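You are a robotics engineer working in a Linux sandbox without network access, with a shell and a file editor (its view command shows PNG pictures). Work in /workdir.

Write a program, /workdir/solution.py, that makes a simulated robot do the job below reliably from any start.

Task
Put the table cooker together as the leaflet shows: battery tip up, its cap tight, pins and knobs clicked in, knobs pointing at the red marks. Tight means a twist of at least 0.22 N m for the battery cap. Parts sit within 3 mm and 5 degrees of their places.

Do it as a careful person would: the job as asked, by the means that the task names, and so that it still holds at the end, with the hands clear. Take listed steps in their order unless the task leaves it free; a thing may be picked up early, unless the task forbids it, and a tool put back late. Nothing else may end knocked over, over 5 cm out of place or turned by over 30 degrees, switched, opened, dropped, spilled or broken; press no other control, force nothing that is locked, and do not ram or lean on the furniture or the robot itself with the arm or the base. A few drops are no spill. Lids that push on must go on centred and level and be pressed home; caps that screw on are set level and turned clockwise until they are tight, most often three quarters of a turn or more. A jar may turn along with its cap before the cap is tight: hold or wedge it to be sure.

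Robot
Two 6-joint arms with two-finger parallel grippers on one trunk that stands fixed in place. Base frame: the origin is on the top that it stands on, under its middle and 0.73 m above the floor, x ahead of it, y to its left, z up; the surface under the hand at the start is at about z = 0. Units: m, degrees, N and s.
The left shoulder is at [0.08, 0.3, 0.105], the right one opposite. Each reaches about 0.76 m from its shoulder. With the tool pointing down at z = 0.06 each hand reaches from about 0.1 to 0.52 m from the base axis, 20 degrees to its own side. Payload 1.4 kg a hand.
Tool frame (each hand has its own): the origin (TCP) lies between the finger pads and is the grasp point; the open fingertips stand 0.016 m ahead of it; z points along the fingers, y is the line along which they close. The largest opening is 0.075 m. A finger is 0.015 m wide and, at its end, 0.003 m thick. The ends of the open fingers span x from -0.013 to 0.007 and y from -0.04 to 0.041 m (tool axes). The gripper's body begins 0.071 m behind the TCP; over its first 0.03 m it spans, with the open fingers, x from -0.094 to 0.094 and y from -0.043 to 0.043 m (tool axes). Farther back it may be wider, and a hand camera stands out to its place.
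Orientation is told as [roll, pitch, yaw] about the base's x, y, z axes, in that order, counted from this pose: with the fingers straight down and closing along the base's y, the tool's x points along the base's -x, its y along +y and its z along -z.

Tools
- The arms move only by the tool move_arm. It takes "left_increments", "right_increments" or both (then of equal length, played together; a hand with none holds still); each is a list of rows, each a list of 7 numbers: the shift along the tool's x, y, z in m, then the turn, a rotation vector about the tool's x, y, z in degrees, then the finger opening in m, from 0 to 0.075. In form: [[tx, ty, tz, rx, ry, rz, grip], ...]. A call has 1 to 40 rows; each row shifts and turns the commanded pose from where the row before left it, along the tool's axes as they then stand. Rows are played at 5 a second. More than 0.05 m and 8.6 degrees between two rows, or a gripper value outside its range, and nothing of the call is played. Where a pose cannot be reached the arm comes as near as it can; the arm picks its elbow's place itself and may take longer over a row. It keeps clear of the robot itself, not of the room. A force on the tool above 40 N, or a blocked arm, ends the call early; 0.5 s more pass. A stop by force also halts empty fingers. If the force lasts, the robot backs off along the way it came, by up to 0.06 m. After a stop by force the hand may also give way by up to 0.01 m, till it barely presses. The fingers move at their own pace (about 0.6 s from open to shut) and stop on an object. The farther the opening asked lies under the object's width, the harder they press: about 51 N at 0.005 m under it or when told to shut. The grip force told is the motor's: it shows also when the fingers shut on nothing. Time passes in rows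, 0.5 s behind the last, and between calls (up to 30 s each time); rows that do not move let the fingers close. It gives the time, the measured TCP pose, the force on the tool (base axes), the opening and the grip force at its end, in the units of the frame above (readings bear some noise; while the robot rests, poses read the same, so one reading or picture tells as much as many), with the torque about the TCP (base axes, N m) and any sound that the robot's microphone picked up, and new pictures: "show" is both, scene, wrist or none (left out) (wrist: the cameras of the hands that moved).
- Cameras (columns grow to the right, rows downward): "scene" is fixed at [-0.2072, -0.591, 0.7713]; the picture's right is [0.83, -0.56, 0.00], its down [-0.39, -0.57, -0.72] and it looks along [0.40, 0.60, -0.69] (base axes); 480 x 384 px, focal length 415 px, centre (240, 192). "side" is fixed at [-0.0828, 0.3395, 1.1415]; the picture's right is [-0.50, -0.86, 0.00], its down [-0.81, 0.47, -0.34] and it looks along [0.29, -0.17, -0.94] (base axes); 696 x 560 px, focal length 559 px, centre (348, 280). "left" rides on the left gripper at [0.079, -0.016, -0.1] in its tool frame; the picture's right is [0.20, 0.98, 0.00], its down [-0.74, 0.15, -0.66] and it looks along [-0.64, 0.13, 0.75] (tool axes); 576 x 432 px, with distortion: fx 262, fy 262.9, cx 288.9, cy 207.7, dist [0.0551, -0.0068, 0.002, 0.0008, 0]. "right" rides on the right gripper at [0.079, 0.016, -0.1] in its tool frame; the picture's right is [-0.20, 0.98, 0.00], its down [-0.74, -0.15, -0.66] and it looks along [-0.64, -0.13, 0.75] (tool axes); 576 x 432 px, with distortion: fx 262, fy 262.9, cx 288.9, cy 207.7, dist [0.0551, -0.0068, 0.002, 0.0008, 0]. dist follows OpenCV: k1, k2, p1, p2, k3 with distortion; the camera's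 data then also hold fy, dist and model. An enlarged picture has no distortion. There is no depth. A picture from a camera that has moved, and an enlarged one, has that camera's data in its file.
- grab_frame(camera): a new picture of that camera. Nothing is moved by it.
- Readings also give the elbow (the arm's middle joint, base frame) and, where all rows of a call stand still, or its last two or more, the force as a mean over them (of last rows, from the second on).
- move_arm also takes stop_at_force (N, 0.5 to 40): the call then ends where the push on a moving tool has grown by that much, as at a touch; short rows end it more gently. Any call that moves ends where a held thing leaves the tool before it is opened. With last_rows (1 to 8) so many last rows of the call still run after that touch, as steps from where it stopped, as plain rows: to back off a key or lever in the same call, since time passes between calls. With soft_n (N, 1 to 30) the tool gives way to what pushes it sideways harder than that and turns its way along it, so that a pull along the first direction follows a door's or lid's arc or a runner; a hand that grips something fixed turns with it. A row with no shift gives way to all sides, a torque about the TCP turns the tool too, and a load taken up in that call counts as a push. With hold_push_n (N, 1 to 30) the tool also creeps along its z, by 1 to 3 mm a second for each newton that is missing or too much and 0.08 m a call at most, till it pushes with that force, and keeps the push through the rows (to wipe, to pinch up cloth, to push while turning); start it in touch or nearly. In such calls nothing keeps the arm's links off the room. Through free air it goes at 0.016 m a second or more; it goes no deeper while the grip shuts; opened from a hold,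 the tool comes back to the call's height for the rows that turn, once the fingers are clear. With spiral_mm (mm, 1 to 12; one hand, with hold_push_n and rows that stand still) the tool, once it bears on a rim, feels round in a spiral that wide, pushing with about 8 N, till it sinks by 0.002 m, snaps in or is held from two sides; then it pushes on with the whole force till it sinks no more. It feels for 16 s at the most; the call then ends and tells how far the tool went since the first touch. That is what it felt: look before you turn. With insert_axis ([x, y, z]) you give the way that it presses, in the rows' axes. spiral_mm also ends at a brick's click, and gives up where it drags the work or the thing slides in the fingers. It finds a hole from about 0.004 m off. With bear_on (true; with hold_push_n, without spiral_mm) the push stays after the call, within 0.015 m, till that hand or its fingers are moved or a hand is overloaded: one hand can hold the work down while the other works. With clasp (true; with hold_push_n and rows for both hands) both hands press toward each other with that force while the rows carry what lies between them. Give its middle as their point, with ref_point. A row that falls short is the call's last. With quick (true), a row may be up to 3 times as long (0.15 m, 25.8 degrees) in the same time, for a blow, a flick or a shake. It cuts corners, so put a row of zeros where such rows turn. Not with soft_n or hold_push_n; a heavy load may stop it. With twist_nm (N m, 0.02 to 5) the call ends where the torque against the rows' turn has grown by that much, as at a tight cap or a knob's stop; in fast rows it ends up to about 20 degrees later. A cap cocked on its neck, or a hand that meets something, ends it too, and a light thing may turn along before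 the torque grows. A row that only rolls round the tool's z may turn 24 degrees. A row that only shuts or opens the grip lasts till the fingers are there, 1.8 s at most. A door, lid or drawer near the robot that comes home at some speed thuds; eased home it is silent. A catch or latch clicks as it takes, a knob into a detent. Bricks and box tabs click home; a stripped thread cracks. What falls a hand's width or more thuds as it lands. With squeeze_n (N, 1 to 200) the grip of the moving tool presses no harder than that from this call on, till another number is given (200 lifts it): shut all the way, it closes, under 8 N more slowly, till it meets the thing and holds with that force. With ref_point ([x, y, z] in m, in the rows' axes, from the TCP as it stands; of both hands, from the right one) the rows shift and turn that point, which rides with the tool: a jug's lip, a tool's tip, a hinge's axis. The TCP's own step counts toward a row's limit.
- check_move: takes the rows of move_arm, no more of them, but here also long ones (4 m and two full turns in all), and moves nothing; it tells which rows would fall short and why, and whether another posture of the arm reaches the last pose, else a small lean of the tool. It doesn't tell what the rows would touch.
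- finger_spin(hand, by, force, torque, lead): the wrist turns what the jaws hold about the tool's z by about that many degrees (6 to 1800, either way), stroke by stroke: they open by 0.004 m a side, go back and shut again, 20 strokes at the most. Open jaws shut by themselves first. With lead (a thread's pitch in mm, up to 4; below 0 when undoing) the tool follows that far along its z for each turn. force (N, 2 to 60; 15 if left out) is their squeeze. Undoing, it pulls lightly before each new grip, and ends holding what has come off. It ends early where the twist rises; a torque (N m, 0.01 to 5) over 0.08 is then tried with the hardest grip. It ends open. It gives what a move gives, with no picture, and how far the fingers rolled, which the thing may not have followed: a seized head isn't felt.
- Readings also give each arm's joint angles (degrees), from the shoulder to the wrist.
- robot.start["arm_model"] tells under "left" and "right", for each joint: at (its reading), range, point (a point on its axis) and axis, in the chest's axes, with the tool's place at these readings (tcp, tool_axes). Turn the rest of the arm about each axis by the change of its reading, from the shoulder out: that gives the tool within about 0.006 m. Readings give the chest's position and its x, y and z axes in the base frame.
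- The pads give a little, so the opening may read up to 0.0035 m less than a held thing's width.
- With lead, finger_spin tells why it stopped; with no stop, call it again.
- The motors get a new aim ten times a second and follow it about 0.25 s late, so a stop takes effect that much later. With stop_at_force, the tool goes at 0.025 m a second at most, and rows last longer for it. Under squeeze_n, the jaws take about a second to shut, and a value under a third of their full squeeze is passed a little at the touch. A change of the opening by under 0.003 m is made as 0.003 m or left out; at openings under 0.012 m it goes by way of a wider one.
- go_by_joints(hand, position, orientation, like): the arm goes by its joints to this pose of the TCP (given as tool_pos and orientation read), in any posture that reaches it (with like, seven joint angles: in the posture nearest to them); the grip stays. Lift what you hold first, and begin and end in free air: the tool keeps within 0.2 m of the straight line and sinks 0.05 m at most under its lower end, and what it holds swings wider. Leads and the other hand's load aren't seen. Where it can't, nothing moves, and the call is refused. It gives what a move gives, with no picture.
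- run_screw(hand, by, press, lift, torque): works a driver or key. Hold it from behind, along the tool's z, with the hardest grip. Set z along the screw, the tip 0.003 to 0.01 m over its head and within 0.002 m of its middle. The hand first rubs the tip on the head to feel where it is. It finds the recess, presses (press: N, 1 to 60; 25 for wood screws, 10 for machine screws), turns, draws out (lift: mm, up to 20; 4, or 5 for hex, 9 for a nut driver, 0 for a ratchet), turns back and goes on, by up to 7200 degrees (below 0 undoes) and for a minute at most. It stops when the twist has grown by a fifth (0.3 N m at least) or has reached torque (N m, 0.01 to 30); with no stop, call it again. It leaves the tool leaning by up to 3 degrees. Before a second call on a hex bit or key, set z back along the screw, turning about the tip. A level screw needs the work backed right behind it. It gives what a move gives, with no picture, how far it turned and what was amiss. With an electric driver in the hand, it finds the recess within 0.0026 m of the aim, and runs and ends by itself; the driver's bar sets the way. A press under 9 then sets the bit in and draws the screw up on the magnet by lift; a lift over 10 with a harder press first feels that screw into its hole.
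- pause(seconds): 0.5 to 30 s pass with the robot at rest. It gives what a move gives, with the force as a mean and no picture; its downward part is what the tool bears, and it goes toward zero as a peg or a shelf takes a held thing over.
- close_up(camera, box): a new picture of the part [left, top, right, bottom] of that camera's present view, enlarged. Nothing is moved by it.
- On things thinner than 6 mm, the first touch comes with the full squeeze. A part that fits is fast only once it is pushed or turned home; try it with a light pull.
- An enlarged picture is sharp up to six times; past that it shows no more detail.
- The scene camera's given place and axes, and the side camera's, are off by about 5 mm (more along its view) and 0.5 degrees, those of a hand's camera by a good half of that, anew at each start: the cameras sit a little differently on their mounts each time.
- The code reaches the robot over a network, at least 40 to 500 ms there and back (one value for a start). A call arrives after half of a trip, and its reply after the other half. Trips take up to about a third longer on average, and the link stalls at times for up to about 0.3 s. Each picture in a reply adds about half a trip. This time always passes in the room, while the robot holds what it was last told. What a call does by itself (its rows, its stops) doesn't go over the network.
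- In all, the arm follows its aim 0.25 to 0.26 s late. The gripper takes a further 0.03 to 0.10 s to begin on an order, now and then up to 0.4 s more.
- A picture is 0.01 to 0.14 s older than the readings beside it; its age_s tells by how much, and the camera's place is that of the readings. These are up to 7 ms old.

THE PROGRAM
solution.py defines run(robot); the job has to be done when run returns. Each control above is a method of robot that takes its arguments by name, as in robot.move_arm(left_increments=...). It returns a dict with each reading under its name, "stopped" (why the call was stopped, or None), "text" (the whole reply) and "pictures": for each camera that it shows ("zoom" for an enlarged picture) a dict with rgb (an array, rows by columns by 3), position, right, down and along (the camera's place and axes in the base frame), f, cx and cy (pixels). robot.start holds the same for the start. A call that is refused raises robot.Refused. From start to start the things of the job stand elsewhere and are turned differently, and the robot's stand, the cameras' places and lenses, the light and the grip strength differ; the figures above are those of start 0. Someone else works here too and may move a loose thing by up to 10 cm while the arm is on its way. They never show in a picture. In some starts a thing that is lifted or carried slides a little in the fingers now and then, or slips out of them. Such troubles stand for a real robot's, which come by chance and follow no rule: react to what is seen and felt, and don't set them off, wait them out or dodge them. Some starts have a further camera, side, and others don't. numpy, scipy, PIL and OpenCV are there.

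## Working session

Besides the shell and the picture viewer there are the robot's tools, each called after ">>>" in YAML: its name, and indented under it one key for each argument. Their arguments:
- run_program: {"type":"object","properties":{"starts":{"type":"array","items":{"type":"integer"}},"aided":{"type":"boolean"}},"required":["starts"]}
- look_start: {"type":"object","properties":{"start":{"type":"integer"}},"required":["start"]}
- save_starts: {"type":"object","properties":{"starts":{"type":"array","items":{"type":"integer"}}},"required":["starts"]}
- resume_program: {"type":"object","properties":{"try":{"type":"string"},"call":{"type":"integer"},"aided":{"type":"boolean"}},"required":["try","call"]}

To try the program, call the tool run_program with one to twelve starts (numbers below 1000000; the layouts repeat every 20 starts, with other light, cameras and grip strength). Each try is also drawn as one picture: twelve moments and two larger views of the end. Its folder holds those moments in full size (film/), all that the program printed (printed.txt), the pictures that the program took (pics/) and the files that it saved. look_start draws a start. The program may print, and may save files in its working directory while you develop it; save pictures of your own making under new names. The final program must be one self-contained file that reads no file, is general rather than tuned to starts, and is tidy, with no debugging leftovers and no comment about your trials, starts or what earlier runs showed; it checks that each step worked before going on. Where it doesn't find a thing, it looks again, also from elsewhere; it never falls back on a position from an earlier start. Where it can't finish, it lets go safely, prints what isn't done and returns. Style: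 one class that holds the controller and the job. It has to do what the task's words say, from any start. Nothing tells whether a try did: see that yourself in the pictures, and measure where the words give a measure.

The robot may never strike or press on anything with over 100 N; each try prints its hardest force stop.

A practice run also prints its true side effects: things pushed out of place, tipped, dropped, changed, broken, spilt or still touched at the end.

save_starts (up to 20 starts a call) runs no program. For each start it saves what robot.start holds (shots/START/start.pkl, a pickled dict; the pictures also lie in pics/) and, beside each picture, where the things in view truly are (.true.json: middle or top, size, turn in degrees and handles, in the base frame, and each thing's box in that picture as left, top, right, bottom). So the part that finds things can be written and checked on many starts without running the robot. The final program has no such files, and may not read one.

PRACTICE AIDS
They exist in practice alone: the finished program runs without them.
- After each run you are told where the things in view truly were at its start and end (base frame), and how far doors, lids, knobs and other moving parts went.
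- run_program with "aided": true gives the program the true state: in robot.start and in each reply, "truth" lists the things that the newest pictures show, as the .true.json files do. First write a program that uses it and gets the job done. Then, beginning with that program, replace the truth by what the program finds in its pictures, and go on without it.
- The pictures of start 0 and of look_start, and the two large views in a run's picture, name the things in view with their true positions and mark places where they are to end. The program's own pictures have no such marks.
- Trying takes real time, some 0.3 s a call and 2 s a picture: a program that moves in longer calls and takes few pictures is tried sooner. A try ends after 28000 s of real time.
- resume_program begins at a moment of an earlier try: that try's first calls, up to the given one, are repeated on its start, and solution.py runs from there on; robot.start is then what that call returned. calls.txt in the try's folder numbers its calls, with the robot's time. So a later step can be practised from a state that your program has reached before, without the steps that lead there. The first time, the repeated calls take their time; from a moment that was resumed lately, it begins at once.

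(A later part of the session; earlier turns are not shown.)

```bash
cd /workdir/dev; cat src/6_class.py
```

```text
# ---------------------------------------------------------------- the room

CELLS = grid((-.14, .86), (-.6, .92), 5 * MM)
POLE = np.vstack([beads((0, 0, 10), (0, 0, 60), 58), beads((-25, 0, 100), (-160, 0, 640), 34)])
BASE_PLATES = [block(box((22, 98), (y - 103, y + 103), (0, 8)), 'dark') for y in (300, -300)]
PARK = np.radians([15, -30, 95, 80, 0, 0])
DETOUR = 2.5
RECOGNISED = .52
JOINT_WEIGHT = np.array([1, 1, 1, .6, .5, .4])


WALLS = [block(box((0, 2e3), (-3e3, 1e3), (0, 2e3))), block(box((-2e3, 1e3), (0, 2e3), (0, 2e3)))]
TABLE_DEPTH, LEAFLET_WIDTH = .8, .42


def leaflet_shape(foot, ys):
    """A leaflet and its stand, from the x of its foot and the y of its sides."""
    return block([(foot / MM + x, y / MM, z) for y in ys for x, z in ((0, 0), (149, 257), (160, 257), (170, 0))])


def find_corner(blue, seen):
    """The corner between the front and the left wall, from where the table's hue ends."""
    steps = [(np.roll(blue, -1, k) - np.roll(blue, 1, k)) * np.roll(seen, -1, k) * np.roll(seen, 1, k) for k in (0, 1)]
    places, found = np.arange(.55, .9, MM), []
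    for R in turn(2, np.arange(-6, 6, .25) * DEG):
        along = np.moveaxis(CELLS @ R[:3, :3], -1, 0)
        lines = [cv2.GaussianBlur(np.histogram(a, places, weights=np.tanh(step / .08))[0], (1, 0), 1, sigmaY=3).ravel()
                 for a, step in zip(along, steps)]
        found.append((np.max(lines, 1), R @ shift(*places[np.argmax(lines, 1)])))
    strengths, corner = max(found, key=lambda f: f[0].sum())
    return corner if strengths.min() > 3 else None


def find_leaflets(paper, corner, cooker):
    """The leaflet behind the cooker, and whatever hides the front wall's foot at the table's far end."""
    cells, width = grid((-.3, -.05), (-1.4, 0), 5 * MM), round(LEAFLET_WIDTH / (5 * MM))
    paper = on_chart(paper, apply(corner, cells.reshape(-1, 3))).reshape(cells.shape[:2]).astype(np.float32)
    kernel = np.zeros((11, width + 12), np.float32)
    kernel[:3, 6:-6], kernel[3:, 6:-6], kernel[3:, :6], kernel[3:, -6:] = -1, 3 / 8, -3 / 8, -3 / 8
    match = cv2.filter2D(paper - .5, -1, kernel, anchor=(6, 3), borderType=cv2.BORDER_CONSTANT)
    behind = abs(cells[..., 1] + LEAFLET_WIDTH / 2 - (inv(corner) @ cooker)[1, 3]) < .15
    row, column = np.unravel_index((match * behind).argmax(), match.shape)
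    foot, side = cells[row, column, :2] - 2.5 * MM
    far = cells[0, np.argmax(np.cumsum(paper[row + 2:, :column + 1].mean(0) - .75)), 1]
    return [leaflet_shape(foot, (side, side + LEAFLET_WIDTH)), leaflet_shape(foot, (-2, far))]


def on_chart(values, points):
    """The values of the cells under the points."""
    index = ((points - CELLS[0, 0])[:, :2] / (5 * MM)).round().astype(int)
    return values[tuple(np.clip(index, 0, np.array(values.shape) - 1).T)]


def without(things, others):
    return [thing for thing in things if not any(thing is other for other in others)]


def read_joints(reply, side):
    R = Rotation.from_euler('xyz', reply[side + '_orientation'], degrees=True).as_matrix()
    return inverse(SHOULDER[side], pose(R, reply[side + '_tool_pos']) @ DOWN)[0]


def interpolate(start, end, stride, angle):
    """Postures from start to end, so close that hand and wrist move by stride and turn by angle."""
    *_, wrist, tool = links(np.eye(4), np.linspace(start, end, 9))
    steps = offset(tool[:-1], tool[1:])
    count = 8 * max(norm(steps[:, :3], axis=1).max() / stride, norm(steps[:, 3:], axis=1).max() / angle,
                    norm(np.diff(wrist[:, :3, 3], axis=0), axis=1).max() / stride)
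    return np.linspace(start, end, int(count) + 2)


class CookerJob:
    """The controller of both arms and the job that it does."""

    def __init__(self, robot):
        self.robot, self.reply = robot, robot.start
        self.random = np.random.default_rng(1)
        self.arms = [self.new_arm(side) for side in SHOULDER]
        self.left, self.right = self.arms
        self.cooker, self.rack = [Record(name=kind, kind=kind, T=None, seen=[], done=True) for kind in ('cooker', 'rack')]
        self.parts = [Record(name=kind, kind=kind, seat=shift(x * MM, y * MM, z * MM) @ turn(2, angle * DEG), T=None,
                             last=None, merit=0, done=False, setbacks=np.zeros((2, len(GRASPS[kind]), 1)))
                      for kind, x, y, z, angle in STEPS]
        self.wide_views, self.examined, self.snapped, self.cap_tight = [], [], False, False
        self.room = Record(T=shift(.6, .54), solids=WALLS + [leaflet_shape(-.21, (-2, 0))], screens=[])
        self.chart, self.clutter, self.headroom, self.daring = np.zeros(CELLS.shape), None, .115, 0

    def new_arm(self, side):
        reading, picture = read_joints(self.reply, side), self.reply['pictures'][side]
        mount = inv(forward(SHOULDER[side], reading)) @ told_pose(picture)
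        return Record(side=side, home=reading, reading=reading, aim=reading, zero=np.zeros(6), sag=np.zeros(6), grip=OPEN,
                      told_root=SHOULDER[side], root=SHOULDER[side], told_mount=mount, mount=mount,
                      lens=make_view(picture, mount), wood=None,
                      park=PARK * [1 if side == 'left' else -1, 1, 1, 1, 1, 1],
                      part=None, hold=None, anchor=None, grasp=None, barred=[], cooker_sights=[], finger_sights=[])

    # ------------------------------------------------------------ readings and pictures

    def call(self, control, **arguments):
        try:
            reply = getattr(self.robot, control)(**arguments)
        except self.robot.Refused as refusal:
            raise RuntimeError(f'{control} was refused: {refusal}') from None
        if 'left_tool_pos' in reply:
            self.reply = reply
            for arm in self.arms:
                arm.reading = read_joints(reply, arm.side)
        self.snapped |= any(sound in str(reply.get('heard')) for sound in ('snap', 'click'))
        return reply

    def joints(self, arm):
        return arm.reading + arm.zero

    def tool(self, arm):
        return forward(arm.root, self.joints(arm))

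    def opening(self, arm):
        return self.reply[arm.side + '_opening']

    def other(self, arm):
        return self.right if arm is self.left else self.left

    def picture(self, arm, points=None):
        """A view from the hand's camera, enlarged round the points if there are any."""
        if points is None:
            picture = self.call('grab_frame', camera=arm.side)['pictures'][arm.side]
        else:
            size = arm.lens.size
            pixels = np.clip(project(arm.lens, apply(inv(self.tool(arm) @ arm.mount), points)), 0, size)
            half = size * np.clip((np.ptp(pixels, axis=0) / size).max() / 2, 1 / 12, .5)
            middle = np.clip((pixels.min(0) + pixels.max(0)) / 2, half, size - half)
            frame = np.r_[middle - half, middle + half].round().astype(int).tolist()
            picture = self.call('close_up', camera=arm.side, box=frame)['pictures']['zoom']
        arm.reading = inverse(arm.told_root, told_pose(picture) @ inv(arm.told_mount))[0]
        view = make_view(picture, self.tool(arm) @ arm.mount, arm.wood)
        view.arm, view.reading = arm, arm.reading
        return view

    # ------------------------------------------------------------ what is in the way

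    def things(self, skip=()):
        """All that is known to stand on the table or to sit on the cooker."""
        placed = [thing for thing in (self.cooker, self.rack, *self.parts) if thing.T is not None]
        return without(placed, [*skip, *(arm.part for arm in self.arms)])

    def scenery(self, arm, skip=()):
        """Solids and poses of the things, the hand and what it holds."""
        tool = self.tool(arm)
        found = [(SHAPES[thing.kind], thing.T) for thing in self.things(skip)]
        found.append((finger_shapes(self.opening(arm)) + [PALM], tool))
        if arm.part and without([arm.part], skip):
            found.append((SHAPES[arm.part.kind], tool @ arm.hold))
        return found

    def arm_balls(self, arm, q=None):
        frames = links(arm.root, self.joints(arm) if q is None else q)
        return np.concatenate([place_balls(T, balls) for T, balls in zip(frames, LINK_BALLS)], -2)

    def robot_balls(self, arm):
        """The pole and the other arm."""
        other = self.other(arm)
        fingers = place_balls(self.tool(other), np.array([[-.015, 0, -.02, .06]]))
        return np.vstack([POLE, np.vstack([self.arm_balls(other), fingers]) + [0, 0, 0, .02]])

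    def gaps(self, arm, q, opening, load=None, skip=()):
        """For postures and each ball of links, fingers, hand and load: its gap to anything, and its height."""
        frames = links(arm.root, q)
        hand = hand_balls(opening) if load is None else np.vstack([hand_balls(opening), load])
        balls = np.concatenate([place_balls(T, B) for T, B in zip(frames, LINK_BALLS[:-1] + [hand])][:0:-1], 1)
        flat = balls.reshape(-1, 4)
        gap = np.minimum(self.room_at(flat[:, :3], skip) - flat[:, 3], ball_gap(flat, self.robot_balls(arm)))
        gap = gap.reshape(len(q), -1)
        gap[:, -1] = np.minimum(gap[:, -1], own_gap(frames, hand))
        for barred in arm.barred:
            gap[:, -1] = np.minimum(gap[:, -1], .15 * (norm((q - barred) * JOINT_WEIGHT, axis=1) - .2))
        return gap, (balls[..., 2] - balls[..., 3])[:, :-len(LINK_BALLS[1])]

    def clearance(self, arm, q, opening, load=None, skip=()):
        """For each posture, the least gap to anything and the least height over the table."""
        return [values.min(1) for values in self.gaps(arm, q, opening, load, skip)]

    def room_at(self, points, skip=()):
        """How far points are from the room and from all that stands on the table."""
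        gap = np.minimum(distance(self.room.solids, apply(inv(self.room.T), points)), distance(BASE_PLATES, points))
        for thing in self.things(skip):
            span = corners(SHAPES[thing.kind], thing.T)
            away = box_distance(span.min(0), span.max(0), points)
            near = away < np.minimum(gap, .08)
            if near.any():
                away[near] = distance(SHAPES[thing.kind], apply(inv(thing.T), points[near]))
            gap = np.minimum(gap, away)
        if self.clutter is not None:
            gap = np.minimum(gap, np.hypot(on_chart(self.clutter, points), np.maximum(points[:, 2] - .07, 0)))
        return gap

    def load(self, arm):
        return place_balls(arm.hold, SKINS[arm.part.kind]) if arm.part else None

    # ------------------------------------------------------------ moving

    def rows(self, arm, aims):
        """The increments that take the commanded pose through joint postures."""
        poses = forward(arm.told_root, np.vstack([arm.aim, aims]))
        steps = offset(poses[:-1], poses[1:])
        return np.c_[steps[:, :3], steps[:, 3:] / DEG, np.full(len(steps), arm.grip)].tolist()

    def play(self, arm, aims, **options):
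        """Command a row of joint postures; tells whether they all ran."""
        aims = np.clip(aims, JOINT_MIN, JOINT_MAX)
        for first in range(0, len(aims), 40):
            batch = aims[first:first + 40]
            reply = self.call('move_arm', **{arm.side + '_increments': self.rows(arm, batch)}, **options)
            fell_short = 'out of reach' in reply['text'] and abs(arm.reading - batch[-1]).max() > 5 * DEG
            arm.aim = arm.reading if reply['stopped'] or fell_short else batch[-1]
            if reply['stopped'] or fell_short:
                return False
        return True

    def in_reach(self, arm, aims):
        """Ask whether the arm would follow postures; the first that it would not is barred from now on."""
        aims = np.array(aims)[np.unique(np.linspace(0, len(aims) - 1, 40).round().astype(int))]
        text = self.call('check_move', **{arm.side + '_increments': self.rows(arm, aims)})['text']
        short = re.search(r'short: row (\d+)', text)
        if short:
            arm.barred.append(aims[int(short[1]) - 1] + arm.zero)
        return not short

    def realign(self, arm):
        """Give the commanded pose anew as a whole, since increments let it drift."""
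        T = forward(arm.told_root, arm.aim)
        angles = Rotation.from_matrix((T @ inv(DOWN))[:3, :3]).as_euler('xyz', degrees=True)
        with suppress(RuntimeError):
            self.call('go_by_joints', hand=arm.side, position=T[:3, 3].tolist(), orientation=angles.tolist(),
                      like=self.reply[arm.side + '_joint angles'])

    def move(self, arm, aims, **options):
        if not self.play(arm, aims, **options):
            raise RuntimeError(f'the {arm.side} arm was held up: {self.reply["stopped"] or "out of reach"}')

    def paced(self, arm, postures):
        """Aims along straight joint paths through true postures, slowing at each."""
        aims = [arm.aim]
        for q in postures:
            end = q - arm.zero + arm.sag
            count = int(1.3 * len(interpolate(aims[-1], end, .04, 7.5 * DEG))) + 1
            pace = np.minimum(np.minimum(np.arange(count) + 1, count - np.arange(count)), max(count / 5, 1))
            aims += list(aims[-1] + (end - aims[-1]) * (np.cumsum(pace) / pace.sum())[:, None])
        return aims[1:]

    def route(self, arm, goal):
        """Postures on a free way to the goal: the shortest through a lazily checked road map."""
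        start, opening, load = self.joints(arm), max(self.opening(arm), arm.grip), self.load(arm)
        ends = np.array([start, goal])
        end_gaps, end_heights = self.clearance(arm, ends, opening, load)
        end_points = forward(arm.root, ends)[:, :3, 3]

        def free(q):
            gap, height = self.clearance(arm, q, opening, load)
            away = norm((forward(arm.root, q)[:, None, :3, 3] - end_points)[..., :2], axis=2)
            return ((gap > np.minimum((end_gaps - 2 * MM - .2 * abs(end_gaps) + .2 * away).min(1), .018))
                    & (height > np.minimum((end_heights - 2 * MM + .6 * away).min(1), self.headroom)))

        nodes, checked = ends, {}
        for scatter in (0, .2, .35, .6, .9, .9):
            if scatter:
                mix = self.random.choice([0, 1, .3, .5, .7], (70, 1))
                fresh = start + mix * (goal - start) + scatter * self.random.normal(size=(70, 6))
                fresh[:, 1:4] += (PARK - fresh)[:, 1:4] * self.random.uniform(0, scatter, (70, 1))
                fresh = np.clip(fresh, JOINT_MIN + 3 * DEG, JOINT_MAX - 3 * DEG)
                nodes = np.vstack([nodes, fresh[self.well_posed(arm, fresh) & free(fresh)]])
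            lengths = norm((nodes[:, None] - nodes) * JOINT_WEIGHT, axis=2) + .15
            for _ in range(120):
                for edge in [edge for edge, ok in checked.items() if not ok]:
                    lengths[edge] = lengths[edge[::-1]] = 0
                before, path = dijkstra(lengths, indices=1, return_predecessors=True)[1], [0]
                if before[0] < 0:
                    break
                while path[-1] != 1:
                    path.append(before[path[-1]])
                for edge in zip(path, path[1:]):
                    if edge not in checked:
                        q = interpolate(*nodes[list(edge)], .012, 6 * DEG)
                        checked[edge] = self.well_posed(arm, q).all() and free(q[::4]).all() and free(q).all()
                    if not checked[edge]:
                        break
                else:
                    return nodes[path[1:]]
        raise RuntimeError(f'no free way for the {arm.side} arm')

    def lead(self, arm, force):
        """How far the joints must be led for the hand or its load to push straight down."""
        return force * push_lead(arm.root, self.joints(arm), arm.hold[:3, 3] if arm.part else np.zeros(3))

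    def aims_for(self, arm, tools, slack, force=0.):
        """Aims through tool poses, each joint led by a multiple of its dead band that slack gives for the postures."""
        q, room = self.postures(arm, tools)
        if room.min() < -3 * DEG:
            raise RuntimeError(f'the {arm.side} arm does not reach that far')
        aims = q - arm.zero + arm.sag + slack(q) * dead_band(q[-1]) + self.lead(arm, force)
        return np.vstack([interpolate(arm.aim, aims[0], .03, 7 * DEG)[1:-1], aims])

    def sweep(self, arm, tools, force=0., **options):
        """Go smoothly through tool poses, with each joint led ahead of its friction; tells whether all rows ran."""
        def ahead(q):
            pace = np.gradient(q, axis=0)
            return np.tanh(4 * pace / (abs(pace).max(0) + .02 * DEG))
        return self.play(arm, self.aims_for(arm, tools, ahead, force), **options)

    def jiggle(self, arm, tools, sizes, force=0.):
        """Go through tool poses with a slight shake that frees the joints."""
        self.move(arm, self.aims_for(arm, tools, lambda q: shake(sizes), force), quick=True)

    def ease(self, arm, target, speed=.02, rows=11, force=0.):
        """Go straight to a tool pose with a shake that dies away over so many rows."""
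        start = forward(arm.root, arm.aim + arm.zero - arm.sag)
        way = offset(start, target)
        count = int(max(norm(way[:3]) / (.2 * speed), norm(way[3:]) / (2 * DEG))) + 1
        tools = nudge(start, way * np.minimum(np.arange(1, count + rows + 2) / count, 1)[:, None])
        self.jiggle(arm, tools, np.r_[np.full(count, 2.5), np.linspace(2.5, 1.1, rows), 0], force)

    def settle(self, arm, target, tolerance, tries=3):
        """Bring the tool, or the part in it, to rest within a tolerance, learning how the joints sag."""
        goal, point = inverse(arm.root, target)[0], arm.hold if arm.part else np.eye(4)
        for _ in range(tries):
            self.ease(arm, target, speed=.04)
            error = offset(self.tool(arm) @ point, target @ point)
            miss = ((target - self.tool(arm)) @ point)[:3, 3]
            arm.sag = np.clip(arm.sag + .6 * (goal - self.joints(arm)), -DEG, DEG)
            if max(norm(miss * [1, 1, .4]), .04 * norm(error[3:])) < tolerance:
                break
        return error

    def set_grip(self, arm, opening):
        arm.grip = opening
        self.move(arm, [arm.aim])

    def well_posed(self, arm, q):
        """Which postures the arm will really take when it is told their tool poses."""
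        again, room = inverse(arm.root, forward(arm.root, q))
        return (room > -4 * DEG) & (abs(again - q).max(-1) < 1e-4)

    def travel(self, arm, goal, rest=2, beyond=()):
        """Go to a posture with the other arm out of the way, if the tool poses beyond it are in reach as well."""
        self.park(self.other(arm))
        self.realign(arm)
        self.make_way(arm, goal, rest, [inverse(arm.root, T)[0] - arm.zero for T in beyond])

    def make_way(self, arm, goal, rest=0, beyond=()):
        for _ in range(4):
            aims = self.paced(arm, self.route(arm, goal))
            if self.in_reach(arm, [*aims, *beyond]):
                return self.move(arm, aims + aims[-1:] * rest)
            if norm((arm.barred[-1] - goal) * JOINT_WEIGHT) < .25:
                break
        raise RuntimeError(f'the {arm.side} arm cannot get there')

    def parked(self, arm):
        return abs(self.joints(arm) - arm.park).max() < 6 * DEG

    def park(self, arm):
        if not self.parked(arm):
            self.make_way(arm, arm.park)

    def postures(self, arm, tools):
        """True joint angles for tool poses, and the room left at the joint limits."""
        q, room = inverse(arm.root, tools)
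        return q, np.minimum(room + 3 * DEG, np.minimum(q - arm.zero - JOINT_MIN, JOINT_MAX - q + arm.zero).min(-1))
```

```bash
cd /workdir/dev; cat src/9b_handle.py
```

```text
    # ------------------------------------------------------------ measuring at close range

    def zoom(self, arm, kind, T, margin):
        """An enlarged view of a thing and its surroundings."""
        around = margin * np.vstack([np.eye(3), -np.eye(3)])
        return self.picture(arm, (apply(T, SKINS[kind][:, :3])[:, None] + around).reshape(-1, 3))

    def sight_part(self, arm, part, T, reach):
        """Where a loose part that should be near T is; None if it is not there."""
        doubt = None
        if part.kind == 'pot rest' and T[2, 2] > .99:
            # A standing rest shows only its edge, so its distance is taken from what it stands in.
            T, doubt = self.sight_seat(arm, part.T, part.kind), spread(.4, 2)
        view = self.zoom(arm, part.kind, T, reach)
        found = self.match(view, part.kind, look_alikes(part.kind, T), reach, self.scenery(arm, [part]), doubt)
        return found.T if found.score > RECOGNISED else None

    def sight_load(self, arm):
        """Measure how the part sits in the fingers, where it may have swung or slid."""
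        kind, pads = arm.part.kind, shift(z=.012)
        view = self.zoom(arm, kind, self.tool(arm) @ arm.hold, .01)
        tool, hand = self.tool(arm), self.scenery(arm, [arm.part])[-1:]
        doubt = (spread(.4, (3, 6, 1.5), inv(arm.anchor) @ pads)
                 + spread((0, 0, 1.2), 0, pose((tool @ arm.anchor)[:3, :3].T)))
        found = self.match(view, kind, [tool @ arm.anchor], .008, hand, doubt)
        if found.score < .72:
            swings = [turn(0, a * DEG) @ turn(1, b * DEG) for a in (-8, 0, 8) for b in range(-24, 25, 8)]
            again = self.match(view, kind, tool @ pads @ np.array(swings) @ inv(pads) @ arm.anchor, .015, hand, doubt)
            found = again if again.merit > found.merit + .06 else found
        if found.score < RECOGNISED:
            raise RuntimeError(f'the {kind} is not in the hand as it should be')
        if apart(kind, tool @ arm.anchor, found.T, 2 * MM, 4 * DEG):
            arm.anchor = inv(tool) @ found.T
            found = fit(view, SHAPES[kind], found.T, found.T, doubt, hand, (2, 1.5, 1.3))
        arm.hold = inv(tool) @ found.T

    def sight_seat(self, arm, seat, kind):
        """Where a seat is, as this camera sees the cooker or the rack and what is already on it."""
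        def together(things):
            return [s for thing in things for s in moved(SHAPES[thing.kind], inv(base.T) @ thing.T)]

        if kind == 'pot rest' and seat[2, 3] < .03:
            base = self.rack
            built = hosts = [base] + [part for part in self.things() if part.kind == kind and part.T[2, 2] > .99
                                      and norm((part.T - base.T)[:3, 3]) < 2 * RACK_PITCH]
        else:
            # Pan, guard and rests have play, so the last word goes to what holds the part.
            base = self.cooker
            built = [base] + [part for part in self.parts if part.done]
            hosts = [thing for thing in built
                     if (thing.kind == 'wind guard' if kind == 'pot rest' else thing.kind not in LOOSE)]
        view = self.zoom(arm, kind, seat, max(.075 - np.ptp(SKINS[kind][:, 0]) / 2, .015))
        solids, scenery, frame = together(built), self.scenery(arm, built), inv(base.T) @ seat
        starts = [T for _, T in slide(view, solids, base.T, .07 * view.f[0], scenery, count=2)] + [base.T, *base.seen]
        rough = max((fit(view, solids, T, base.T, spread((5, 5, 2), (.35, .35, 1), frame), scenery, (7, 5, 3, 2, 1.3))
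                     for T in starts), key=lambda f: f.score, default=None)
        if not rough or rough.score < .35:
            raise RuntimeError(f'the seat of the {kind} is not to be seen')
        base.seen = [rough.T]
        scenery.append((together(without(built, hosts)), rough.T))
        doubt = spread((1, 1, .4), (.15, .15, .7), frame)
        return fit(view, together(hosts), rough.T, rough.T, doubt, scenery, (4, 3, 2, 1.3, 1)).T @ frame

    # ------------------------------------------------------------ picking up

    def approach(self, move, beyond=()):
        """Bring the open fingers round a part; gives its pose as it is seen from there, or None if it has moved."""
        arm, part, rise = move.arm, move.source.part, move.source.rise
        tool, arm.grip = inv(part.T) @ move.take @ move.grasp.T, move.grasp.opening
        self.travel(arm, inverse(arm.root, raised(part.T @ tool, rise))[0], 4, [part.T @ tool, *beyond])
        seen = self.sight_part(arm, part, part.T, .022)
        if self.has_moved(part, part.T, seen):
            return None
        self.settle(arm, raised(seen @ tool, .65 * rise), 2 * MM, 2)
        if norm(self.settle(arm, raised(seen @ tool, 2 * MM), 2.5 * MM, 2)[:3]) > 5 * MM:
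            raise RuntimeError(f'the fingers do not get round the {part.name}')
        earlier, seen = seen, self.sight_part(arm, part, seen, .008)
        if self.has_moved(part, earlier, seen):
            self.withdraw(arm, rise)
            return None
        self.settle(arm, seen @ tool, .8 * MM, 3)
        return seen

    def has_moved(self, part, expected, seen):
        """Whether a part is gone from where it was expected, which is then noted."""
        if seen is not None and not apart(part.kind, expected, seen, .014, 8 * DEG):
            return False
        part.last, part.T, part.done = expected, None if seen is None else laid_down(part.kind, seen), False
        return True

    def close_on(self, arm, grasp):
        """Shut the fingers, and make sure that they have met the part."""
        self.set_grip(arm, 0)
        if not -4 * MM < self.opening(arm) - grasp.width < 2 * MM:
            raise RuntimeError('the fingers have missed the part')

    def pick(self, move):
        """Take a part as planned; tells whether it was there."""
        arm, part, grasp = move.arm, move.source.part, move.grasp
        seen = self.approach(move)
        if seen is None:
            return False
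        hold = inv(self.tool(arm)) @ seen @ inv(part.T) @ move.take
        self.close_on(arm, grasp)
        arm.part, arm.grasp = part, grasp
        arm.hold = arm.anchor = shift(y=-(hold @ grasp.T)[1, 3]) @ hold
        self.withdraw(arm, move.source.rise)
        self.sight_load(arm)
        return True

    def withdraw(self, arm, rise):
        """Lift the held part straight up, or draw the open fingers off it."""
        tool = self.tool(arm)
        self.ease(arm, shift(z=rise) @ tool if arm.part else raised(tool, rise), speed=.04, rows=3)

    # ------------------------------------------------------------ putting down and putting in

    def put(self, move):
        """Bring the held part to its planned place and let go of it there."""
        arm, part = move.arm, move.arm.part
        for _ in range(3):
            if apart(part.kind, inv(move.grasp.T), arm.hold, 5 * MM, 6 * DEG):
                move = self.plan_held(arm, move.final)
            tool = move.put @ inv(arm.hold)
            self.travel(arm, inverse(arm.root, shift(z=move.target.rise) @ tool)[0], 4, [tool])
            self.sight_load(arm)
            if not apart(part.kind, inv(move.grasp.T), arm.hold, 5 * MM, 6 * DEG):
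                break
        if move.target.role == 'stage':
            self.set_down(arm, move.put)
        else:
            self.insert(arm, move.put)
        part.T = move.put
        self.let_go(arm)
        self.withdraw(arm, move.target.rise)
        if move.target.role == 'seat':
            self.check_seat(arm, part, move.final)

    def height(self, arm, place):
        """How far the held part is above a place."""
        return (self.tool(arm) @ arm.hold - place)[2, 3]

    def lower(self, arm, place, height, **options):
        """Aim the held part at a height above a place; tells how high it stays."""
        self.ease(arm, shift(z=height) @ place @ inv(arm.hold), **options)
        return self.height(arm, place)

    def set_down(self, arm, place):
        """Lower the held part until the table bears it."""
        self.settle(arm, shift(z=.012) @ place @ inv(arm.hold), 1.5 * MM, 2)
        for height in np.arange(6, -20, -4) * MM:
            if self.lower(arm, place, height, rows=5) > height + 2.5 * MM:
                return

    def relax(self, arm):
        """Take the strain off the hand."""
        self.move(arm, interpolate(arm.aim, arm.reading + arm.sag, .01, 3 * DEG))

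    def let_go(self, arm):
        self.relax(arm)
        self.set_grip(arm, arm.grasp.release)
        arm.part = None

    def insert(self, arm, seat):
        """Line the held part up over its seat and ease it home."""
        kind = arm.part.kind
        engage, home, push = FITS[kind] * np.array([MM, MM, 1])
        seen, self.snapped = self.sight_seat(arm, seat, kind), False
        self.lower(arm, seen, engage + .018, speed=.05, rows=3)
        for attempt in range(3):
            self.settle(arm, shift(z=engage + 6 * MM) @ seen @ inv(arm.hold), 1.5 * MM, 2)
            self.sight_load(arm)
            seen = self.sight_seat(arm, seat, kind)
            self.settle(arm, shift(z=engage + 3 * MM) @ seen @ inv(arm.hold), .6 * MM)
            height = self.feed(arm, seen, engage, min(home, engage / 2))
            if height < home and (not push or self.press(arm, push + 5 * attempt)):
                return
            if abs(height - engage) < 6 * MM:
                self.touch_up(arm, engage - height)
            self.lower(arm, seen, engage + 6 * MM, speed=.03, rows=1)
        raise RuntimeError(f'the {kind} does not go in')

    def touch_up(self, arm, rise):
        """Slide the held part's estimate along the line of sight to the height that was felt."""
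        ray = (arm.hold - arm.mount)[:3, 3]
        arm.hold = arm.anchor = pose(p=ray * rise / (self.tool(arm)[2, :3] @ ray)) @ arm.hold

    def feed(self, arm, seat, engage, sunk):
        """Ease the held part down, feeling round once where it is held up too high; tells how high it stays."""
        height, felt = self.lower(arm, seat, engage - 2 * MM, speed=.012, rows=7), False
        for _ in range(10):
            aim = max(height - (2 * MM if height > engage - 4 * MM else .015), -MM)
            before, height = height, self.lower(arm, seat, aim, speed=.015, rows=7, force=3)
            stalled = before - height < .8 * MM
            if height < min(sunk, 1.2 * MM) and arm.part.kind != 'cap' or stalled and (felt or height < sunk):
                break
            if stalled:
                height, felt = self.feel_round(arm, seat, height), True
        return height

    def feel_round(self, arm, seat, height):
        """Tap lightly along a widening spiral until the part sinks."""
        for turns in np.linspace(0, 1, 25) + [[0], [1], [2]]:
            path = (.8 + .8 * turns) * MM * np.array([np.cos(2 * np.pi * turns), np.sin(2 * np.pi * turns)])
            self.jiggle(arm, shift(*path, height) @ seat @ inv(arm.hold), np.full(len(turns), 2.5), 2)
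            if self.height(arm, seat) < height - 1.5 * MM:
                break
        return self.height(arm, seat)

    def press(self, arm, push):
        """Push the held part straight down, harder and harder; tells whether it has snapped in."""
        for force in np.arange(8, min(push, 33) + 1, 5):
            aim = arm.reading + arm.sag + self.lead(arm, force)
            if self.snapped or not self.play(arm, np.vstack([interpolate(arm.aim, aim, .008, 2.5 * DEG)[1:], aim])):
                break
        self.relax(arm)
        return self.snapped

    def tighten(self, move):
        """Turn the cap clockwise, stroke by stroke, until it twice running resists with more than the twist asked."""
        arm, cap = move.arm, move.source.part
        seen, resisted = self.approach(move, cap.T @ move.arc[-1:]), 0
        if seen is None:
            return
        for _ in range(int(CAP_TURNS * 2 * np.pi / move.stroke) + 2):
            self.close_on(arm, move.grasp)
            start = self.tool(arm)
            ran = self.sweep(arm, seen @ move.arc, 2, twist_nm=CAP_TWIST)
            turned = -yaw_of(self.tool(arm) @ inv(start))
            resisted = 0 if ran else 1 + resisted * (turned < 15 * DEG)
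            self.relax(arm)
            self.set_grip(arm, move.grasp.opening)
            if resisted == 2:
                break
            self.sweep(arm, seen @ move.arc[max(int(turned / (2.5 * DEG)), 3)::-3])
            self.settle(arm, seen @ move.arc[0], MM, 2)
            seen = self.sight_part(arm, cap, seen, .008)
            if self.has_moved(cap, cap.T, seen):
                raise RuntimeError('the cap has come off its neck')
        self.withdraw(arm, move.source.rise)
        cap.done = False
        self.check_seat(arm, cap, resisted == 2)
        self.cap_tight = cap.done

    def check_seat(self, arm, part, final):
        """Measure a part that was put in; it is done if it sits right."""
        seat = self.sight_seat(arm, part.T, part.kind)
        view = self.zoom(arm, part.kind, seat, .012)
        drift = seat @ inv(part.T)
        scenery = [(S, drift @ T) for S, T in self.scenery(arm, [part])[:-1]] + self.scenery(arm)[-1:]
        doubt = spread((.4, .4, 2) if part.kind == 'pot rest' else 2, 3)
        found = self.match(view, part.kind, [seat], .008, scenery, doubt)
        error = offset(seat, found.T)
        if found.score < RECOGNISED:
            part.last, part.T = part.T, None
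        elif apart(part.kind, seat, found.T, 2.7 * MM, 4 * DEG) or part.kind == 'cap' and norm(error[:2]) > 1.3 * MM:
            part.T = nudge(part.T, error)
        else:
            part.T, part.done = nudge(part.T, error * [1, 1, 0, 0, 0, 1] * (part.kind in LOOSE)), final

    # ------------------------------------------------------------ the job

    def recover(self):
        """After a mishap: note what was lost, get clear, and put down what is still held."""
        for arm in self.arms:
            if arm.part and self.opening(arm) < max(arm.grasp.width - 4 * MM, .8 * MM):
                arm.part.last, arm.part.T, arm.part = self.tool(arm) @ arm.hold, None, None
            if not self.parked(arm):
                with suppress(RuntimeError):
                    self.relax(arm)
                    if not arm.part and not arm.grip:
                        self.set_grip(arm, min(self.opening(arm) + .012, OPEN))
                    self.withdraw(arm, .03)
            if arm.part:
                self.put(self.plan_held(arm, False))

    def find_again(self, part):
        """Look for a part that is not where it was, first round its last place."""
        nearness = np.exp(-norm((CELLS - part.last[:3, 3])[..., :2], axis=2) / .06) if part.last is not None else 0
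        self.search(nearness + np.full(CELLS.shape[:2], 1e-3), [part])
        if part.T is None:
            raise RuntimeError(f'the {part.name} is nowhere to be seen')

    def advance(self, part):
        """Take a part one move nearer to its seat, or screw it down there."""
        if part.T is None:
            self.find_again(part)
        move = self.plan_turning(part) if part.done else self.plan(part)
        twin = move.source.part
        if twin.kind == part.kind:
            twin.T, part.T, move.source.part = part.T, twin.T, part
        try:
            if part.done:
                self.tighten(move)
            elif self.pick(move):
                self.put(move)
        except RuntimeError:
            move.source.part.setbacks[move.choice] += 2
            raise

    def finished(self, part):
        return part.done and (part.kind != 'cap' or self.cap_tight)

    def fit_part(self, part):
        """Get one part to its seat, trying again where something goes amiss."""
        trouble = 'it does not sit right'
        for _ in range(9):
            try:
                if any(arm.part for arm in self.arms):
                    self.recover()
                self.advance(part)
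            except RuntimeError as mishap:
                trouble = mishap
                with suppress(RuntimeError):
                    self.recover()
            if self.finished(part):
                return
        raise RuntimeError(f'the {part.name} could not be fitted: {trouble}')

    def clear_hands(self):
        """Put down what is still held and draw both hands away."""
        for arm in self.arms:
            if arm.part:
                with suppress(RuntimeError):
                    self.recover()
            with suppress(RuntimeError):
                self.park(arm)

    def run(self):
        try:
            self.prepare()
            self.survey()
            for part in self.parts:
                self.fit_part(part)
        except RuntimeError as trouble:
            print(f'Stopped: {trouble}.')
        self.clear_hands()
        left_over = [part.name for part in self.parts if not self.finished(part)]
        print('Not done: ' + ', '.join(left_over) + '.' if left_over else 'The cooker is put together.')


def run(robot):
    CookerJob(robot).run()
```

```bash
cd /workdir/dev; cat src/9a_plan.py; cat src/8_search.py
```

```text
    # ------------------------------------------------------------ planning

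    def site(self, part, T, role, grasps=None):
        """A place where a part is picked up ('source'), put down ('stage') or put in ('seat')."""
        low = apply(T, SKINS[part.kind][:, :3])[:, 2].min()
        rise = FITS[part.kind][0] * MM + .025 if role == 'seat' or low > 2 * MM else .04
        poses, grasps, setbacks = symmetries(part.kind, T), grasps or GRASPS[part.kind], 0 if grasps else part.setbacks
        if role == 'stage' and len(poses) > 4:
            poses = poses[::2]
        tools = poses @ np.array([grasp.T for grasp in grasps])[:, None]
        costs, usable = np.full((2, *tools.shape[:2]), np.inf), tools[..., 2, 2] < -.4
        for arm, cost in zip(self.arms, costs):
            U = tools[usable]
            room = self.postures(arm, np.array([U, shift(z=rise) @ U, raised(U, rise)]))[1].min(0)
            sight = (U @ arm.mount)[:, :3, 3] - apply(T, middle_of(part.kind))
            steepness = np.arcsin(sight[:, 2] / norm(sight, axis=1))
            cost[usable] = (np.where(room < 2.5 * DEG, np.inf, np.maximum(1.6 - room / (10 * DEG), 0) ** 2)
                            + np.maximum(2 - steepness / (22 * DEG), 0) ** 2 * (2 if role == 'seat' else .5)
                            + 4 * (1 + U[:, 2, 2]) ** 2)
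        costs += (np.array([grasp.cost for grasp in grasps])[:, None] + setbacks) / 2
        return Record(part=part, T=T, role=role, rise=rise, poses=poses, grasps=grasps, tools=tools, costs=costs,
                      checked=np.zeros(costs.shape, bool))

    def check_site(self, site, a, g, every=False):
        """Add the cost of near misses to the best unchecked ways for one arm and grasp; tells if any was due."""
        arm, costs, checked, push = self.arms[a], site.costs[a, g], site.checked[a, g], FITS[site.part.kind][2]
        if checked[costs.argmin()] and not every or costs[~checked].min(initial=np.inf) == np.inf:
            return False
        due = [k for k in np.argsort(costs) if not checked[k] and costs[k] < np.inf][:6]
        tools = raised(site.tools[g, due][:, None], np.array([0, .3, .65, 1]) * site.rise)
        opening = site.grasps[g].opening if site.role == 'source' else site.grasps[g].release
        costs[due] += self.crowding(arm, tools, opening, site.part)
        if push and site.role == 'seat':
            costs[due] += self.strain(arm, tools[:, 0], push + 3)
        checked[due] = True
        return True

    def strain(self, arm, tools, push):
        """For tool poses, a cost for how far the aim of a push lies past the joints' ends or inside the arm."""
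        q = inverse(arm.root, tools)[0]
        aims = q - arm.zero + push * push_lead(arm.root, q, np.zeros(3))
        beyond = np.maximum(aims - JOINT_MAX, JOINT_MIN - aims).max(1)
        inside_arm = -own_gap(links(arm.root, aims), hand_balls(0))
        return np.maximum(beyond / (3 * DEG), 0) ** 2 + np.maximum(inside_arm / (5 * MM), 0) ** 2

    def crowding(self, arm, tools, opening, part):
        """For rows of tool poses, a cost for how near hand and arm come to anything but the part."""
        other, fingers = self.other(arm), 2 * len(FINGER_BALLS)
        reading, other.reading = other.reading, other.park - other.zero
        gap, height = self.gaps(arm, inverse(arm.root, tools.reshape(-1, 4, 4))[0], opening, skip=[part])
        other.reading = reading
        tips, rest, low, high = [values.reshape(len(tools), -1).min(1) for values in (
            gap[:, :fingers], gap[:, fingers:], height[:, :fingers], height[:, fingers:])]
        rest = np.minimum(rest, high)
        cost = (np.maximum(1 - tips / .008, 0) ** 2 * 2 + np.maximum(1 - rest / .025, 0) ** 2 * 3
                + np.maximum(.5 - low / MM, 0) ** 2)
        return np.where(np.minimum.reduce([tips, rest - 2 * MM, low + 1.5 * MM]) > -self.daring, cost, np.inf)

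    def stages(self, part, grasps=None):
        """Free places to put a part down on its way."""
        if part.kind == 'pot rest':
            guard = any(other.kind == 'wind guard' and other.done for other in self.parts)
            slots = [self.cooker.T @ other.seat for other in without(self.parts, [part]) if other.kind == part.kind]
            return [self.site(part, T, 'seat', grasps) for T in [*(self.rack.T @ RACK_SLOTS), *slots * guard]
                    if all(norm((T - thing.T)[:3, 3]) > .015 for thing in self.things())]
        spots, radius = grid((.06, .56), (-.38, .7), .02, 5 * MM).reshape(-1, 3), max(LOOKS[part.kind][1] / 2, .02)
        room = np.minimum(self.room_at(spots, [part]), ball_gap(np.c_[spots, 0 * spots[:, 0]], POLE)) - radius
        poses = [T for T in lying_poses(part.kind) if part.kind not in PINS or abs(T[2, 2]) < .1]
        poses = poses[::5] if part.kind in KNOBS else poses[::2] if part.kind == 'wind guard' else poses
        places = [shift(x, y) @ poses[self.random.integers(len(poses))]
                  for x, y, _ in self.random.choice(spots[room > .018], 300)]
        if part.kind in PINS:
            places += [self.cooker.T @ shift(x * MM, y * MM, TOP * MM) @ T for x, y in LEDGES for T in poses]
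        return [self.site(part, T, 'stage', grasps) for T in places]

    def best_move(self, source, target, limit=np.inf):
        """The cheapest arm and grasp for a move between two sites, checked as far as needed."""
        while True:
            costs = source.costs.min(2) + target.costs.min(2)
            a, g = np.unravel_index(costs.argmin(), costs.shape)
            if costs[a, g] >= limit:
                return None
            if not (self.check_site(source, a, g) or self.check_site(target, a, g)):
                take, put = [site.poses[site.costs[a, g].argmin()] for site in (source, target)]
                return Record(cost=costs[a, g], arm=self.arms[a], grasp=source.grasps[g], source=source,
                              target=target, take=take, put=put, final=False, choice=(a, g))

    def relay(self, source, stages, seat=None, limit=np.inf):
        """A good move to one of the stages, counting the move from there on to the seat if one is given."""
        ends = [source, seat] if seat else [source]
        for site in ends:
            for a, g in np.ndindex(site.costs.shape[:2]):
                while self.check_site(site, a, g):
                    pass
        hopes = [sum((end.costs.min(2) + stage.costs.min(2)).min() for end in ends) for stage in stages]
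        best = None
        for k in np.argsort(hopes):
            if hopes[k] + len(ends) >= limit:
                break
            onward = self.best_move(stages[k], seat, limit) if seat else Record(cost=0)
            move = onward and self.best_move(source, stages[k], limit - onward.cost)
            if move:
                best, limit = move, move.cost + onward.cost
        return best

    def plan(self, part):
        """The next move toward a part's seat; only if there is no other, one that may graze something."""
        for self.daring in np.array([0, 2.5, 5]) * MM:
            move = self.next_move(part)
            if move:
                return move
        raise RuntimeError(f'the hands cannot get at the {part.name}')

    def next_move(self, part):
        """A move of a part, or of its twin that is hardest to reach: to its seat, or to where that is easier."""
        place = self.cooker.T @ part.seat
        twins = [twin for twin in self.parts if twin.kind == part.kind and not twin.done and twin.T is not None]
        twins.sort(key=lambda twin: (norm((twin.T - place)[:2, 3]) > .025, -norm((twin.T - self.left.root)[:2, 3])))
        source = next(filter(self.can_use, (self.site(twin, twin.T, 'source') for twin in twins)), None)
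        if source is None:
            return self.clear_way(twins[0])
        seat = self.site(source.part, place, 'seat')
        direct = self.best_move(source, seat)
        if direct:
            direct.final = True
            if direct.cost < DETOUR + 2:
                return direct
        stages = self.stages(source.part)
        return (self.relay(source, stages, seat, direct.cost - DETOUR if direct else np.inf) or direct
                or self.can_use(seat) and self.relay(source, stages))

    def can_use(self, site):
        return self.best_move(site, site) is not None

    def clear_way(self, part):
        """A move that takes away a loose part which keeps the hand from another one."""
        loose = [other for other in without(self.things(), [part, self.cooker, self.rack]) if not other.done]
        for other in sorted(loose, key=lambda other: norm((other.T - part.T)[:2, 3]))[:4]:
            T, other.T = other.T, None
            helps, other.T = self.can_use(self.site(part, part.T, 'source')), T
            stages = [stage for stage in self.stages(other) if norm((stage.T - part.T)[:2, 3]) > .18] if helps else []
            move = stages and self.relay(self.site(other, T, 'source'), stages)
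            if move:
                return move
        return None

    def plan_held(self, arm, to_seat):
        """A move for the part in the hand as it really sits there: to its seat, or else to any free place."""
        part, grasps = arm.part, [Record(**{**vars(arm.grasp), 'T': inv(arm.hold)})]
        costs = np.array([[[0 if holder is arm else np.inf]] for holder in self.arms])
        hand = Record(part=part, grasps=grasps, poses=[None], costs=costs, checked=costs >= 0)
        move = to_seat and self.best_move(hand, self.site(part, self.cooker.T @ part.seat, 'seat', grasps))
        if move:
            move.final = True
        move = move or self.relay(hand, self.stages(part, grasps))
        if not move:
            raise RuntimeError(f'there is no place to put the {part.name} down')
        return move

    def plan_turning(self, cap):
        """A move that takes the cap on its neck, with the tool poses in its frame for a long clockwise stroke."""
        site, options, self.daring = self.site(cap, cap.T, 'source'), [], 0
        for a, g in np.ndindex(site.costs.shape[:2]):
            while self.check_site(site, a, g, every=True):
                pass
            for steps in range(1, 10):
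                costs = site.costs[a, g][np.arange(36)[:, None] - np.arange(steps + 1)].max(1) + 25 / steps
                options.append((costs.min(), a, g, costs.argmin(), steps))
        cost, a, g, first, steps = min(options)
        if cost == np.inf:
            raise RuntimeError('the hands have no room to turn the cap')
        arc = turn(2, (first - np.linspace(0, steps, 4 * steps + 1)) * 10 * DEG) @ site.grasps[g].T
        return Record(arm=self.arms[a], grasp=site.grasps[g], source=site, take=site.poses[first], choice=(a, g),
                      arc=arc, stroke=steps * 10 * DEG)

    # ------------------------------------------------------------ finding the things

    def open_table(self, view, screened=True):
        """Mask of the pixels in which nothing that is known hides the table."""
        pixels = grid((1.5, view.size[0]), (1.5, view.size[1]), 3)[..., :2]
        points = on_level(view, pixels, 3 * MM).reshape(-1, 3)
        free = apply(inv(self.room.T), points)[:, 0] > (-TABLE_DEPTH if self.room.screens else -.74)
        free[free] = self.visible(view.arm, view.reading + view.arm.zero, points[free], screened=screened)
        free = cv2.erode(free.reshape(pixels.shape[:2]).T.astype(np.uint8), np.ones((3, 3)))
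        return cv2.resize(free, view.size, interpolation=cv2.INTER_NEAREST)

    def add_to_chart(self, view):
        """Enter a wide view in the chart of the table; tells how sharply it shows each cell, and which are wood."""
        rays = CELLS - view.T[:3, 3]
        pixels = project(view, rays @ view.T[:3, :3])
        shown = inside(view, pixels, 4) & (sample(self.open_table(view, False), pixels) > 0)
        sharpness = shown * -rays[..., 2] / norm(rays, axis=2) ** 3 * .3 ** 2
        wood, blue = colour_at(view, pixels) == 0, sample(shades(view)[..., 2], pixels) - view.wood[2]
        self.chart += sharpness[..., None] ** 2 * np.stack([np.ones_like(blue), wood, blue], -1)
        return sharpness, wood

    def redraw_chart(self):
        """Chart all wide views anew; tells which cells are still worth a look."""
        self.chart[:], interest = 0, 1
        for view in self.wide_views:
            view.T = forward(view.arm.root, view.reading + view.arm.zero) @ view.arm.mount
            sharpness, wood = self.add_to_chart(view)
            interest = interest * np.exp(-3 * sharpness * cv2.erode(wood.astype(np.uint8), np.ones((3, 3))))
        return interest

    def measure_room(self):
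        """Find the walls and the leaflets in the chart."""
        weight = self.chart[..., 0] + 1e-9
        corner = find_corner(self.chart[..., 2] / weight, weight > 1e-4)
        if corner is not None:
            paper = np.where(weight > 1e-4, 1 - self.chart[..., 1] / weight, .8)
            self.room.T, self.room.screens = corner, WALLS + find_leaflets(paper, corner, self.cooker.T)

    def measure_clutter(self):
        """For each cell, the distance to what stands on the table and is no part of the job."""
        self.redraw_chart()
        self.measure_room()
        self.room.solids = self.room.screens or self.room.solids
        weight, wood, _ = np.moveaxis(self.chart, -1, 0)
        strange, cells = (weight > .01) & (wood < .15 * weight), CELLS.reshape(-1, 3)
        for solids, T in [(self.room.solids, self.room.T)] + [(SHAPES[t.kind], t.T) for t in self.things()]:
            strange &= (distance(solids, apply(inv(T), cells)) > .022).reshape(strange.shape)
        strange &= CELLS[..., 0] > self.room.T[0, 3] - TABLE_DEPTH
        strange = cv2.morphologyEx(strange.astype(np.uint8), cv2.MORPH_OPEN, np.ones((4, 4)))
        self.clutter = (np.minimum(cv2.distanceTransform(1 - strange, cv2.DIST_L2, 5), 99) - 1) * 5 * MM

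    def missing(self):
        return [part for part in self.parts if part.T is None]

    def survey(self):
        """Find the walls, the rack, all parts and what else stands about."""
        interest = self.redraw_chart()
        self.measure_room()
        self.search(interest + .02, self.parts)
        self.measure_clutter()
        self.wide_views, self.headroom = [], .075

    def search(self, interest, wanted):
        """Go from view to view, the most promising first, until the wanted parts are found."""
        arm, self.examined = self.left if self.parked(self.right) else self.right, []
        for _ in range(36):
            if self.room.screens and all(part.T is not None for part in wanted):
                return
            x, y, _ = np.moveaxis(CELLS @ self.room.T[:3, :3] - self.room.T[:3, 3] @ self.room.T[:3, :3], -1, 0)
            worth = interest / (1 + (norm(CELLS - self.cooker.T[:3, 3], axis=2) / .6) ** 8)
            worth *= (x < 0) & (y < 0) & (x > -TABLE_DEPTH) if self.room.screens else 1
            arm, q = self.best_view(worth, arm)
            if not self.visit(arm, q):
                continue
            view = self.wide_view(arm)
            sharpness, wood = self.add_to_chart(view)
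            if self.clutter is None:
                self.measure_room()
            self.name_blobs(view)
            interest = interest * np.exp(-np.where(wood, 3, .8) * np.minimum(sharpness, 1))

    def best_view(self, worth, busy):
        """The arm and posture that show the most of the cells that are worth a look."""
        cells = CELLS.reshape(-1, 3)
        cells = cells[self.random.choice(len(cells), 1500, p=worth.ravel() / worth.sum())] + 2 * MM * Z
        cells = cells[in_sight([(SHAPES[t.kind], t.T) for t in self.things()] + [(BASE_PLATES, np.eye(4))]
                               + [(self.room.screens, self.room.T)], cells, 9 * Z)][:250]
        options = []
        for arm in self.arms:
            for q, eye in zip(*self.viewpoints(arm, cells, .2, .45, 45, 25)):
                rays = cells - eye[:3, 3]
                gain = self.visible(arm, q, cells) @ np.minimum(-rays[:, 2] ** 3 / norm(rays, axis=1) ** 5 * .1, 1)
                options.append((gain * (1 if arm is busy else .6), arm, q))
        return max(options, key=lambda option: option[0])[1:]

    def name_blobs(self, view):
        """Take a closer look at the unknown patches of colour that may be missing parts."""
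        labels, found = np.where(self.open_table(view), colours(view), 0), []
        if self.rack.T is None and (labels == COLOURS.index('brown')).sum() > 300:
            self.find_rack(view)
        for group in (['brass', 'blue'], ['copper', 'red'], ['dark'], ['light'], ['light', 'dark']):
            for blob in blobs(view, np.isin(labels, [COLOURS.index(c) for c in group])):
                blob.kinds = {kind for kind, (colour, width) in LOOKS.items() if colour in group
                              and .7 * width < blob.width < 1.3 * width + 7 * MM and blob.length < 1.5 * width + .06}
                found.append(blob)
        for blob in sorted(found, key=lambda blob: -blob.bare):
            wanted = blob.kinds & {part.kind for part in self.missing()}
            earlier = [seen_in is view for place, kinds, seen_in in self.examined
                       if wanted <= kinds and norm(place - blob.centre) < .3 * blob.width + 8 * MM]
            if wanted and not any(earlier) and len(earlier) < 3:
                box = blob.centre + (.6 * blob.length + .015) * np.vstack([np.eye(3), -np.eye(3)])
                found = self.identify(self.picture(view.arm, box), blob.centre, blob.kinds)
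                self.examined.append((blob.centre, set(LOOKS) if found else blob.kinds, view))
                if found:
                    self.note(found.kind, laid_down(found.kind, found.T), found.merit)

    def note(self, kind, T, merit):
        """Enter a find; of two finds in one place the better one stands."""
        for thing in self.things():
            if overlap(thing, Record(kind=kind, T=T)):
                if thing.done or thing.merit > merit:
                    return
                thing.T = None
        for part in [part for part in self.missing() if part.kind == kind][:1]:
            part.T, part.merit = T, merit

    def find_rack(self, view):
        rough = self.find_large(view, FULL_RACK, .5)
        if rough.score > .3:
            starts = rough.T @ shift(np.arange(-1, 2) * RACK_PITCH)
            close = self.picture(view.arm, np.vstack([corners(FULL_RACK, T) for T in starts]))
            found = max((fit(close, FULL_RACK, T, upright(T), spread((9, 9, 2), (.7, .7, 4)), self.scenery(view.arm),
                             (7, 5, 3, 2, 1.3, 1)) for T in starts), key=lambda f: f.score)
            ends = apply(found.T, [(x, 0, .06) for x in 2.3 * RACK_PITCH * np.array([-1, 1])])
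            if found.score > .62 and self.visible(view.arm, self.joints(view.arm), ends).all():
                self.rack.T = upright(found.T)
                for part in self.things([self.cooker, self.rack]):
                    part.T = None if overlap(part, self.rack) else part.T
                for T in self.rack.T @ RACK_SLOTS:
                    self.note('pot rest', T, 1)

    def identify(self, view, centre, kinds):
        """Which of the kinds of part lies at the centre, and how."""
        pixel, finds = project(view, apply(inv(view.T), centre)), []
        for kind in sorted(kinds):
            middles = apply(poses := lying_poses(kind), middle_of(kind)[None])[:, 0]
            guesses = [pose(p=on_level(view, pixel, middle[2]) - middle) @ T for T, middle in zip(poses, middles)]
            reach = .1 * LOOKS[kind][1] + .012
            finds.append(self.match(view, kind, guesses, reach, self.scenery(view.arm), first_sight=True))
        best = max(finds, key=lambda found: found.merit)
        whole = inside(view, project(view, apply(inv(view.T) @ best.T, SKINS[best.kind][:, :3]))).mean()
        return best if best.merit > (.6 if best.kind in PINS else .52) and whole > .75 else None

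    def match(self, view, kind, guesses, reach, scenery, doubt=None, first_sight=False):
        """The best fit of a part within reach of the guessed poses; by default it rests at their height."""
        solids, middle, eye = SHAPES[kind], middle_of(kind), view.T[:3, 3]
        scale = view.f[0] / norm(apply(guesses[0], middle) - eye)
        widths = np.maximum((7, 5, 3, 2, 1.5, 1.3), scale * (.35 if kind == 'cap' else .15) * MM)
        starts = [(score, T, guess) for guess in guesses
                  for score, T in slide(view, solids, guess, reach * scale, scenery, count=1 + (len(guesses) < 3))]
        best = Record(kind=kind, T=guesses[0], score=0, merit=0)
        for _, T, guess in sorted(starts, key=lambda start: -start[0])[:4]:
            old, ray = apply(guess, middle), apply(T, middle) - eye
            if doubt is None:
                T = pose(p=eye + ray * (old - eye)[2] / ray[2] - old) @ guess
                slack = spread((10, 10, 8 if first_sight and kind in PINS else 2.5), (.7, .7, 15),
                               inv(T) @ pose(p=apply(T, middle)))
                slack += spread(0, (3, 3, 0), pose(p=middle)) * (kind in PINS)
                found = fit(view, solids, T, T, slack, scenery, widths)
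            else:
                found = fit(view, solids, pose(p=eye + ray - old) @ guess, guess, doubt, scenery, widths)
            found.kind, found.T = kind, unturned(kind, found.T, guess)
            found.merit = found.score * np.sqrt(max(likeness(view, solids, found.T, scenery), 0 if first_sight else .6))
            best = max(best, found, key=lambda f: f.merit)
        return best
```

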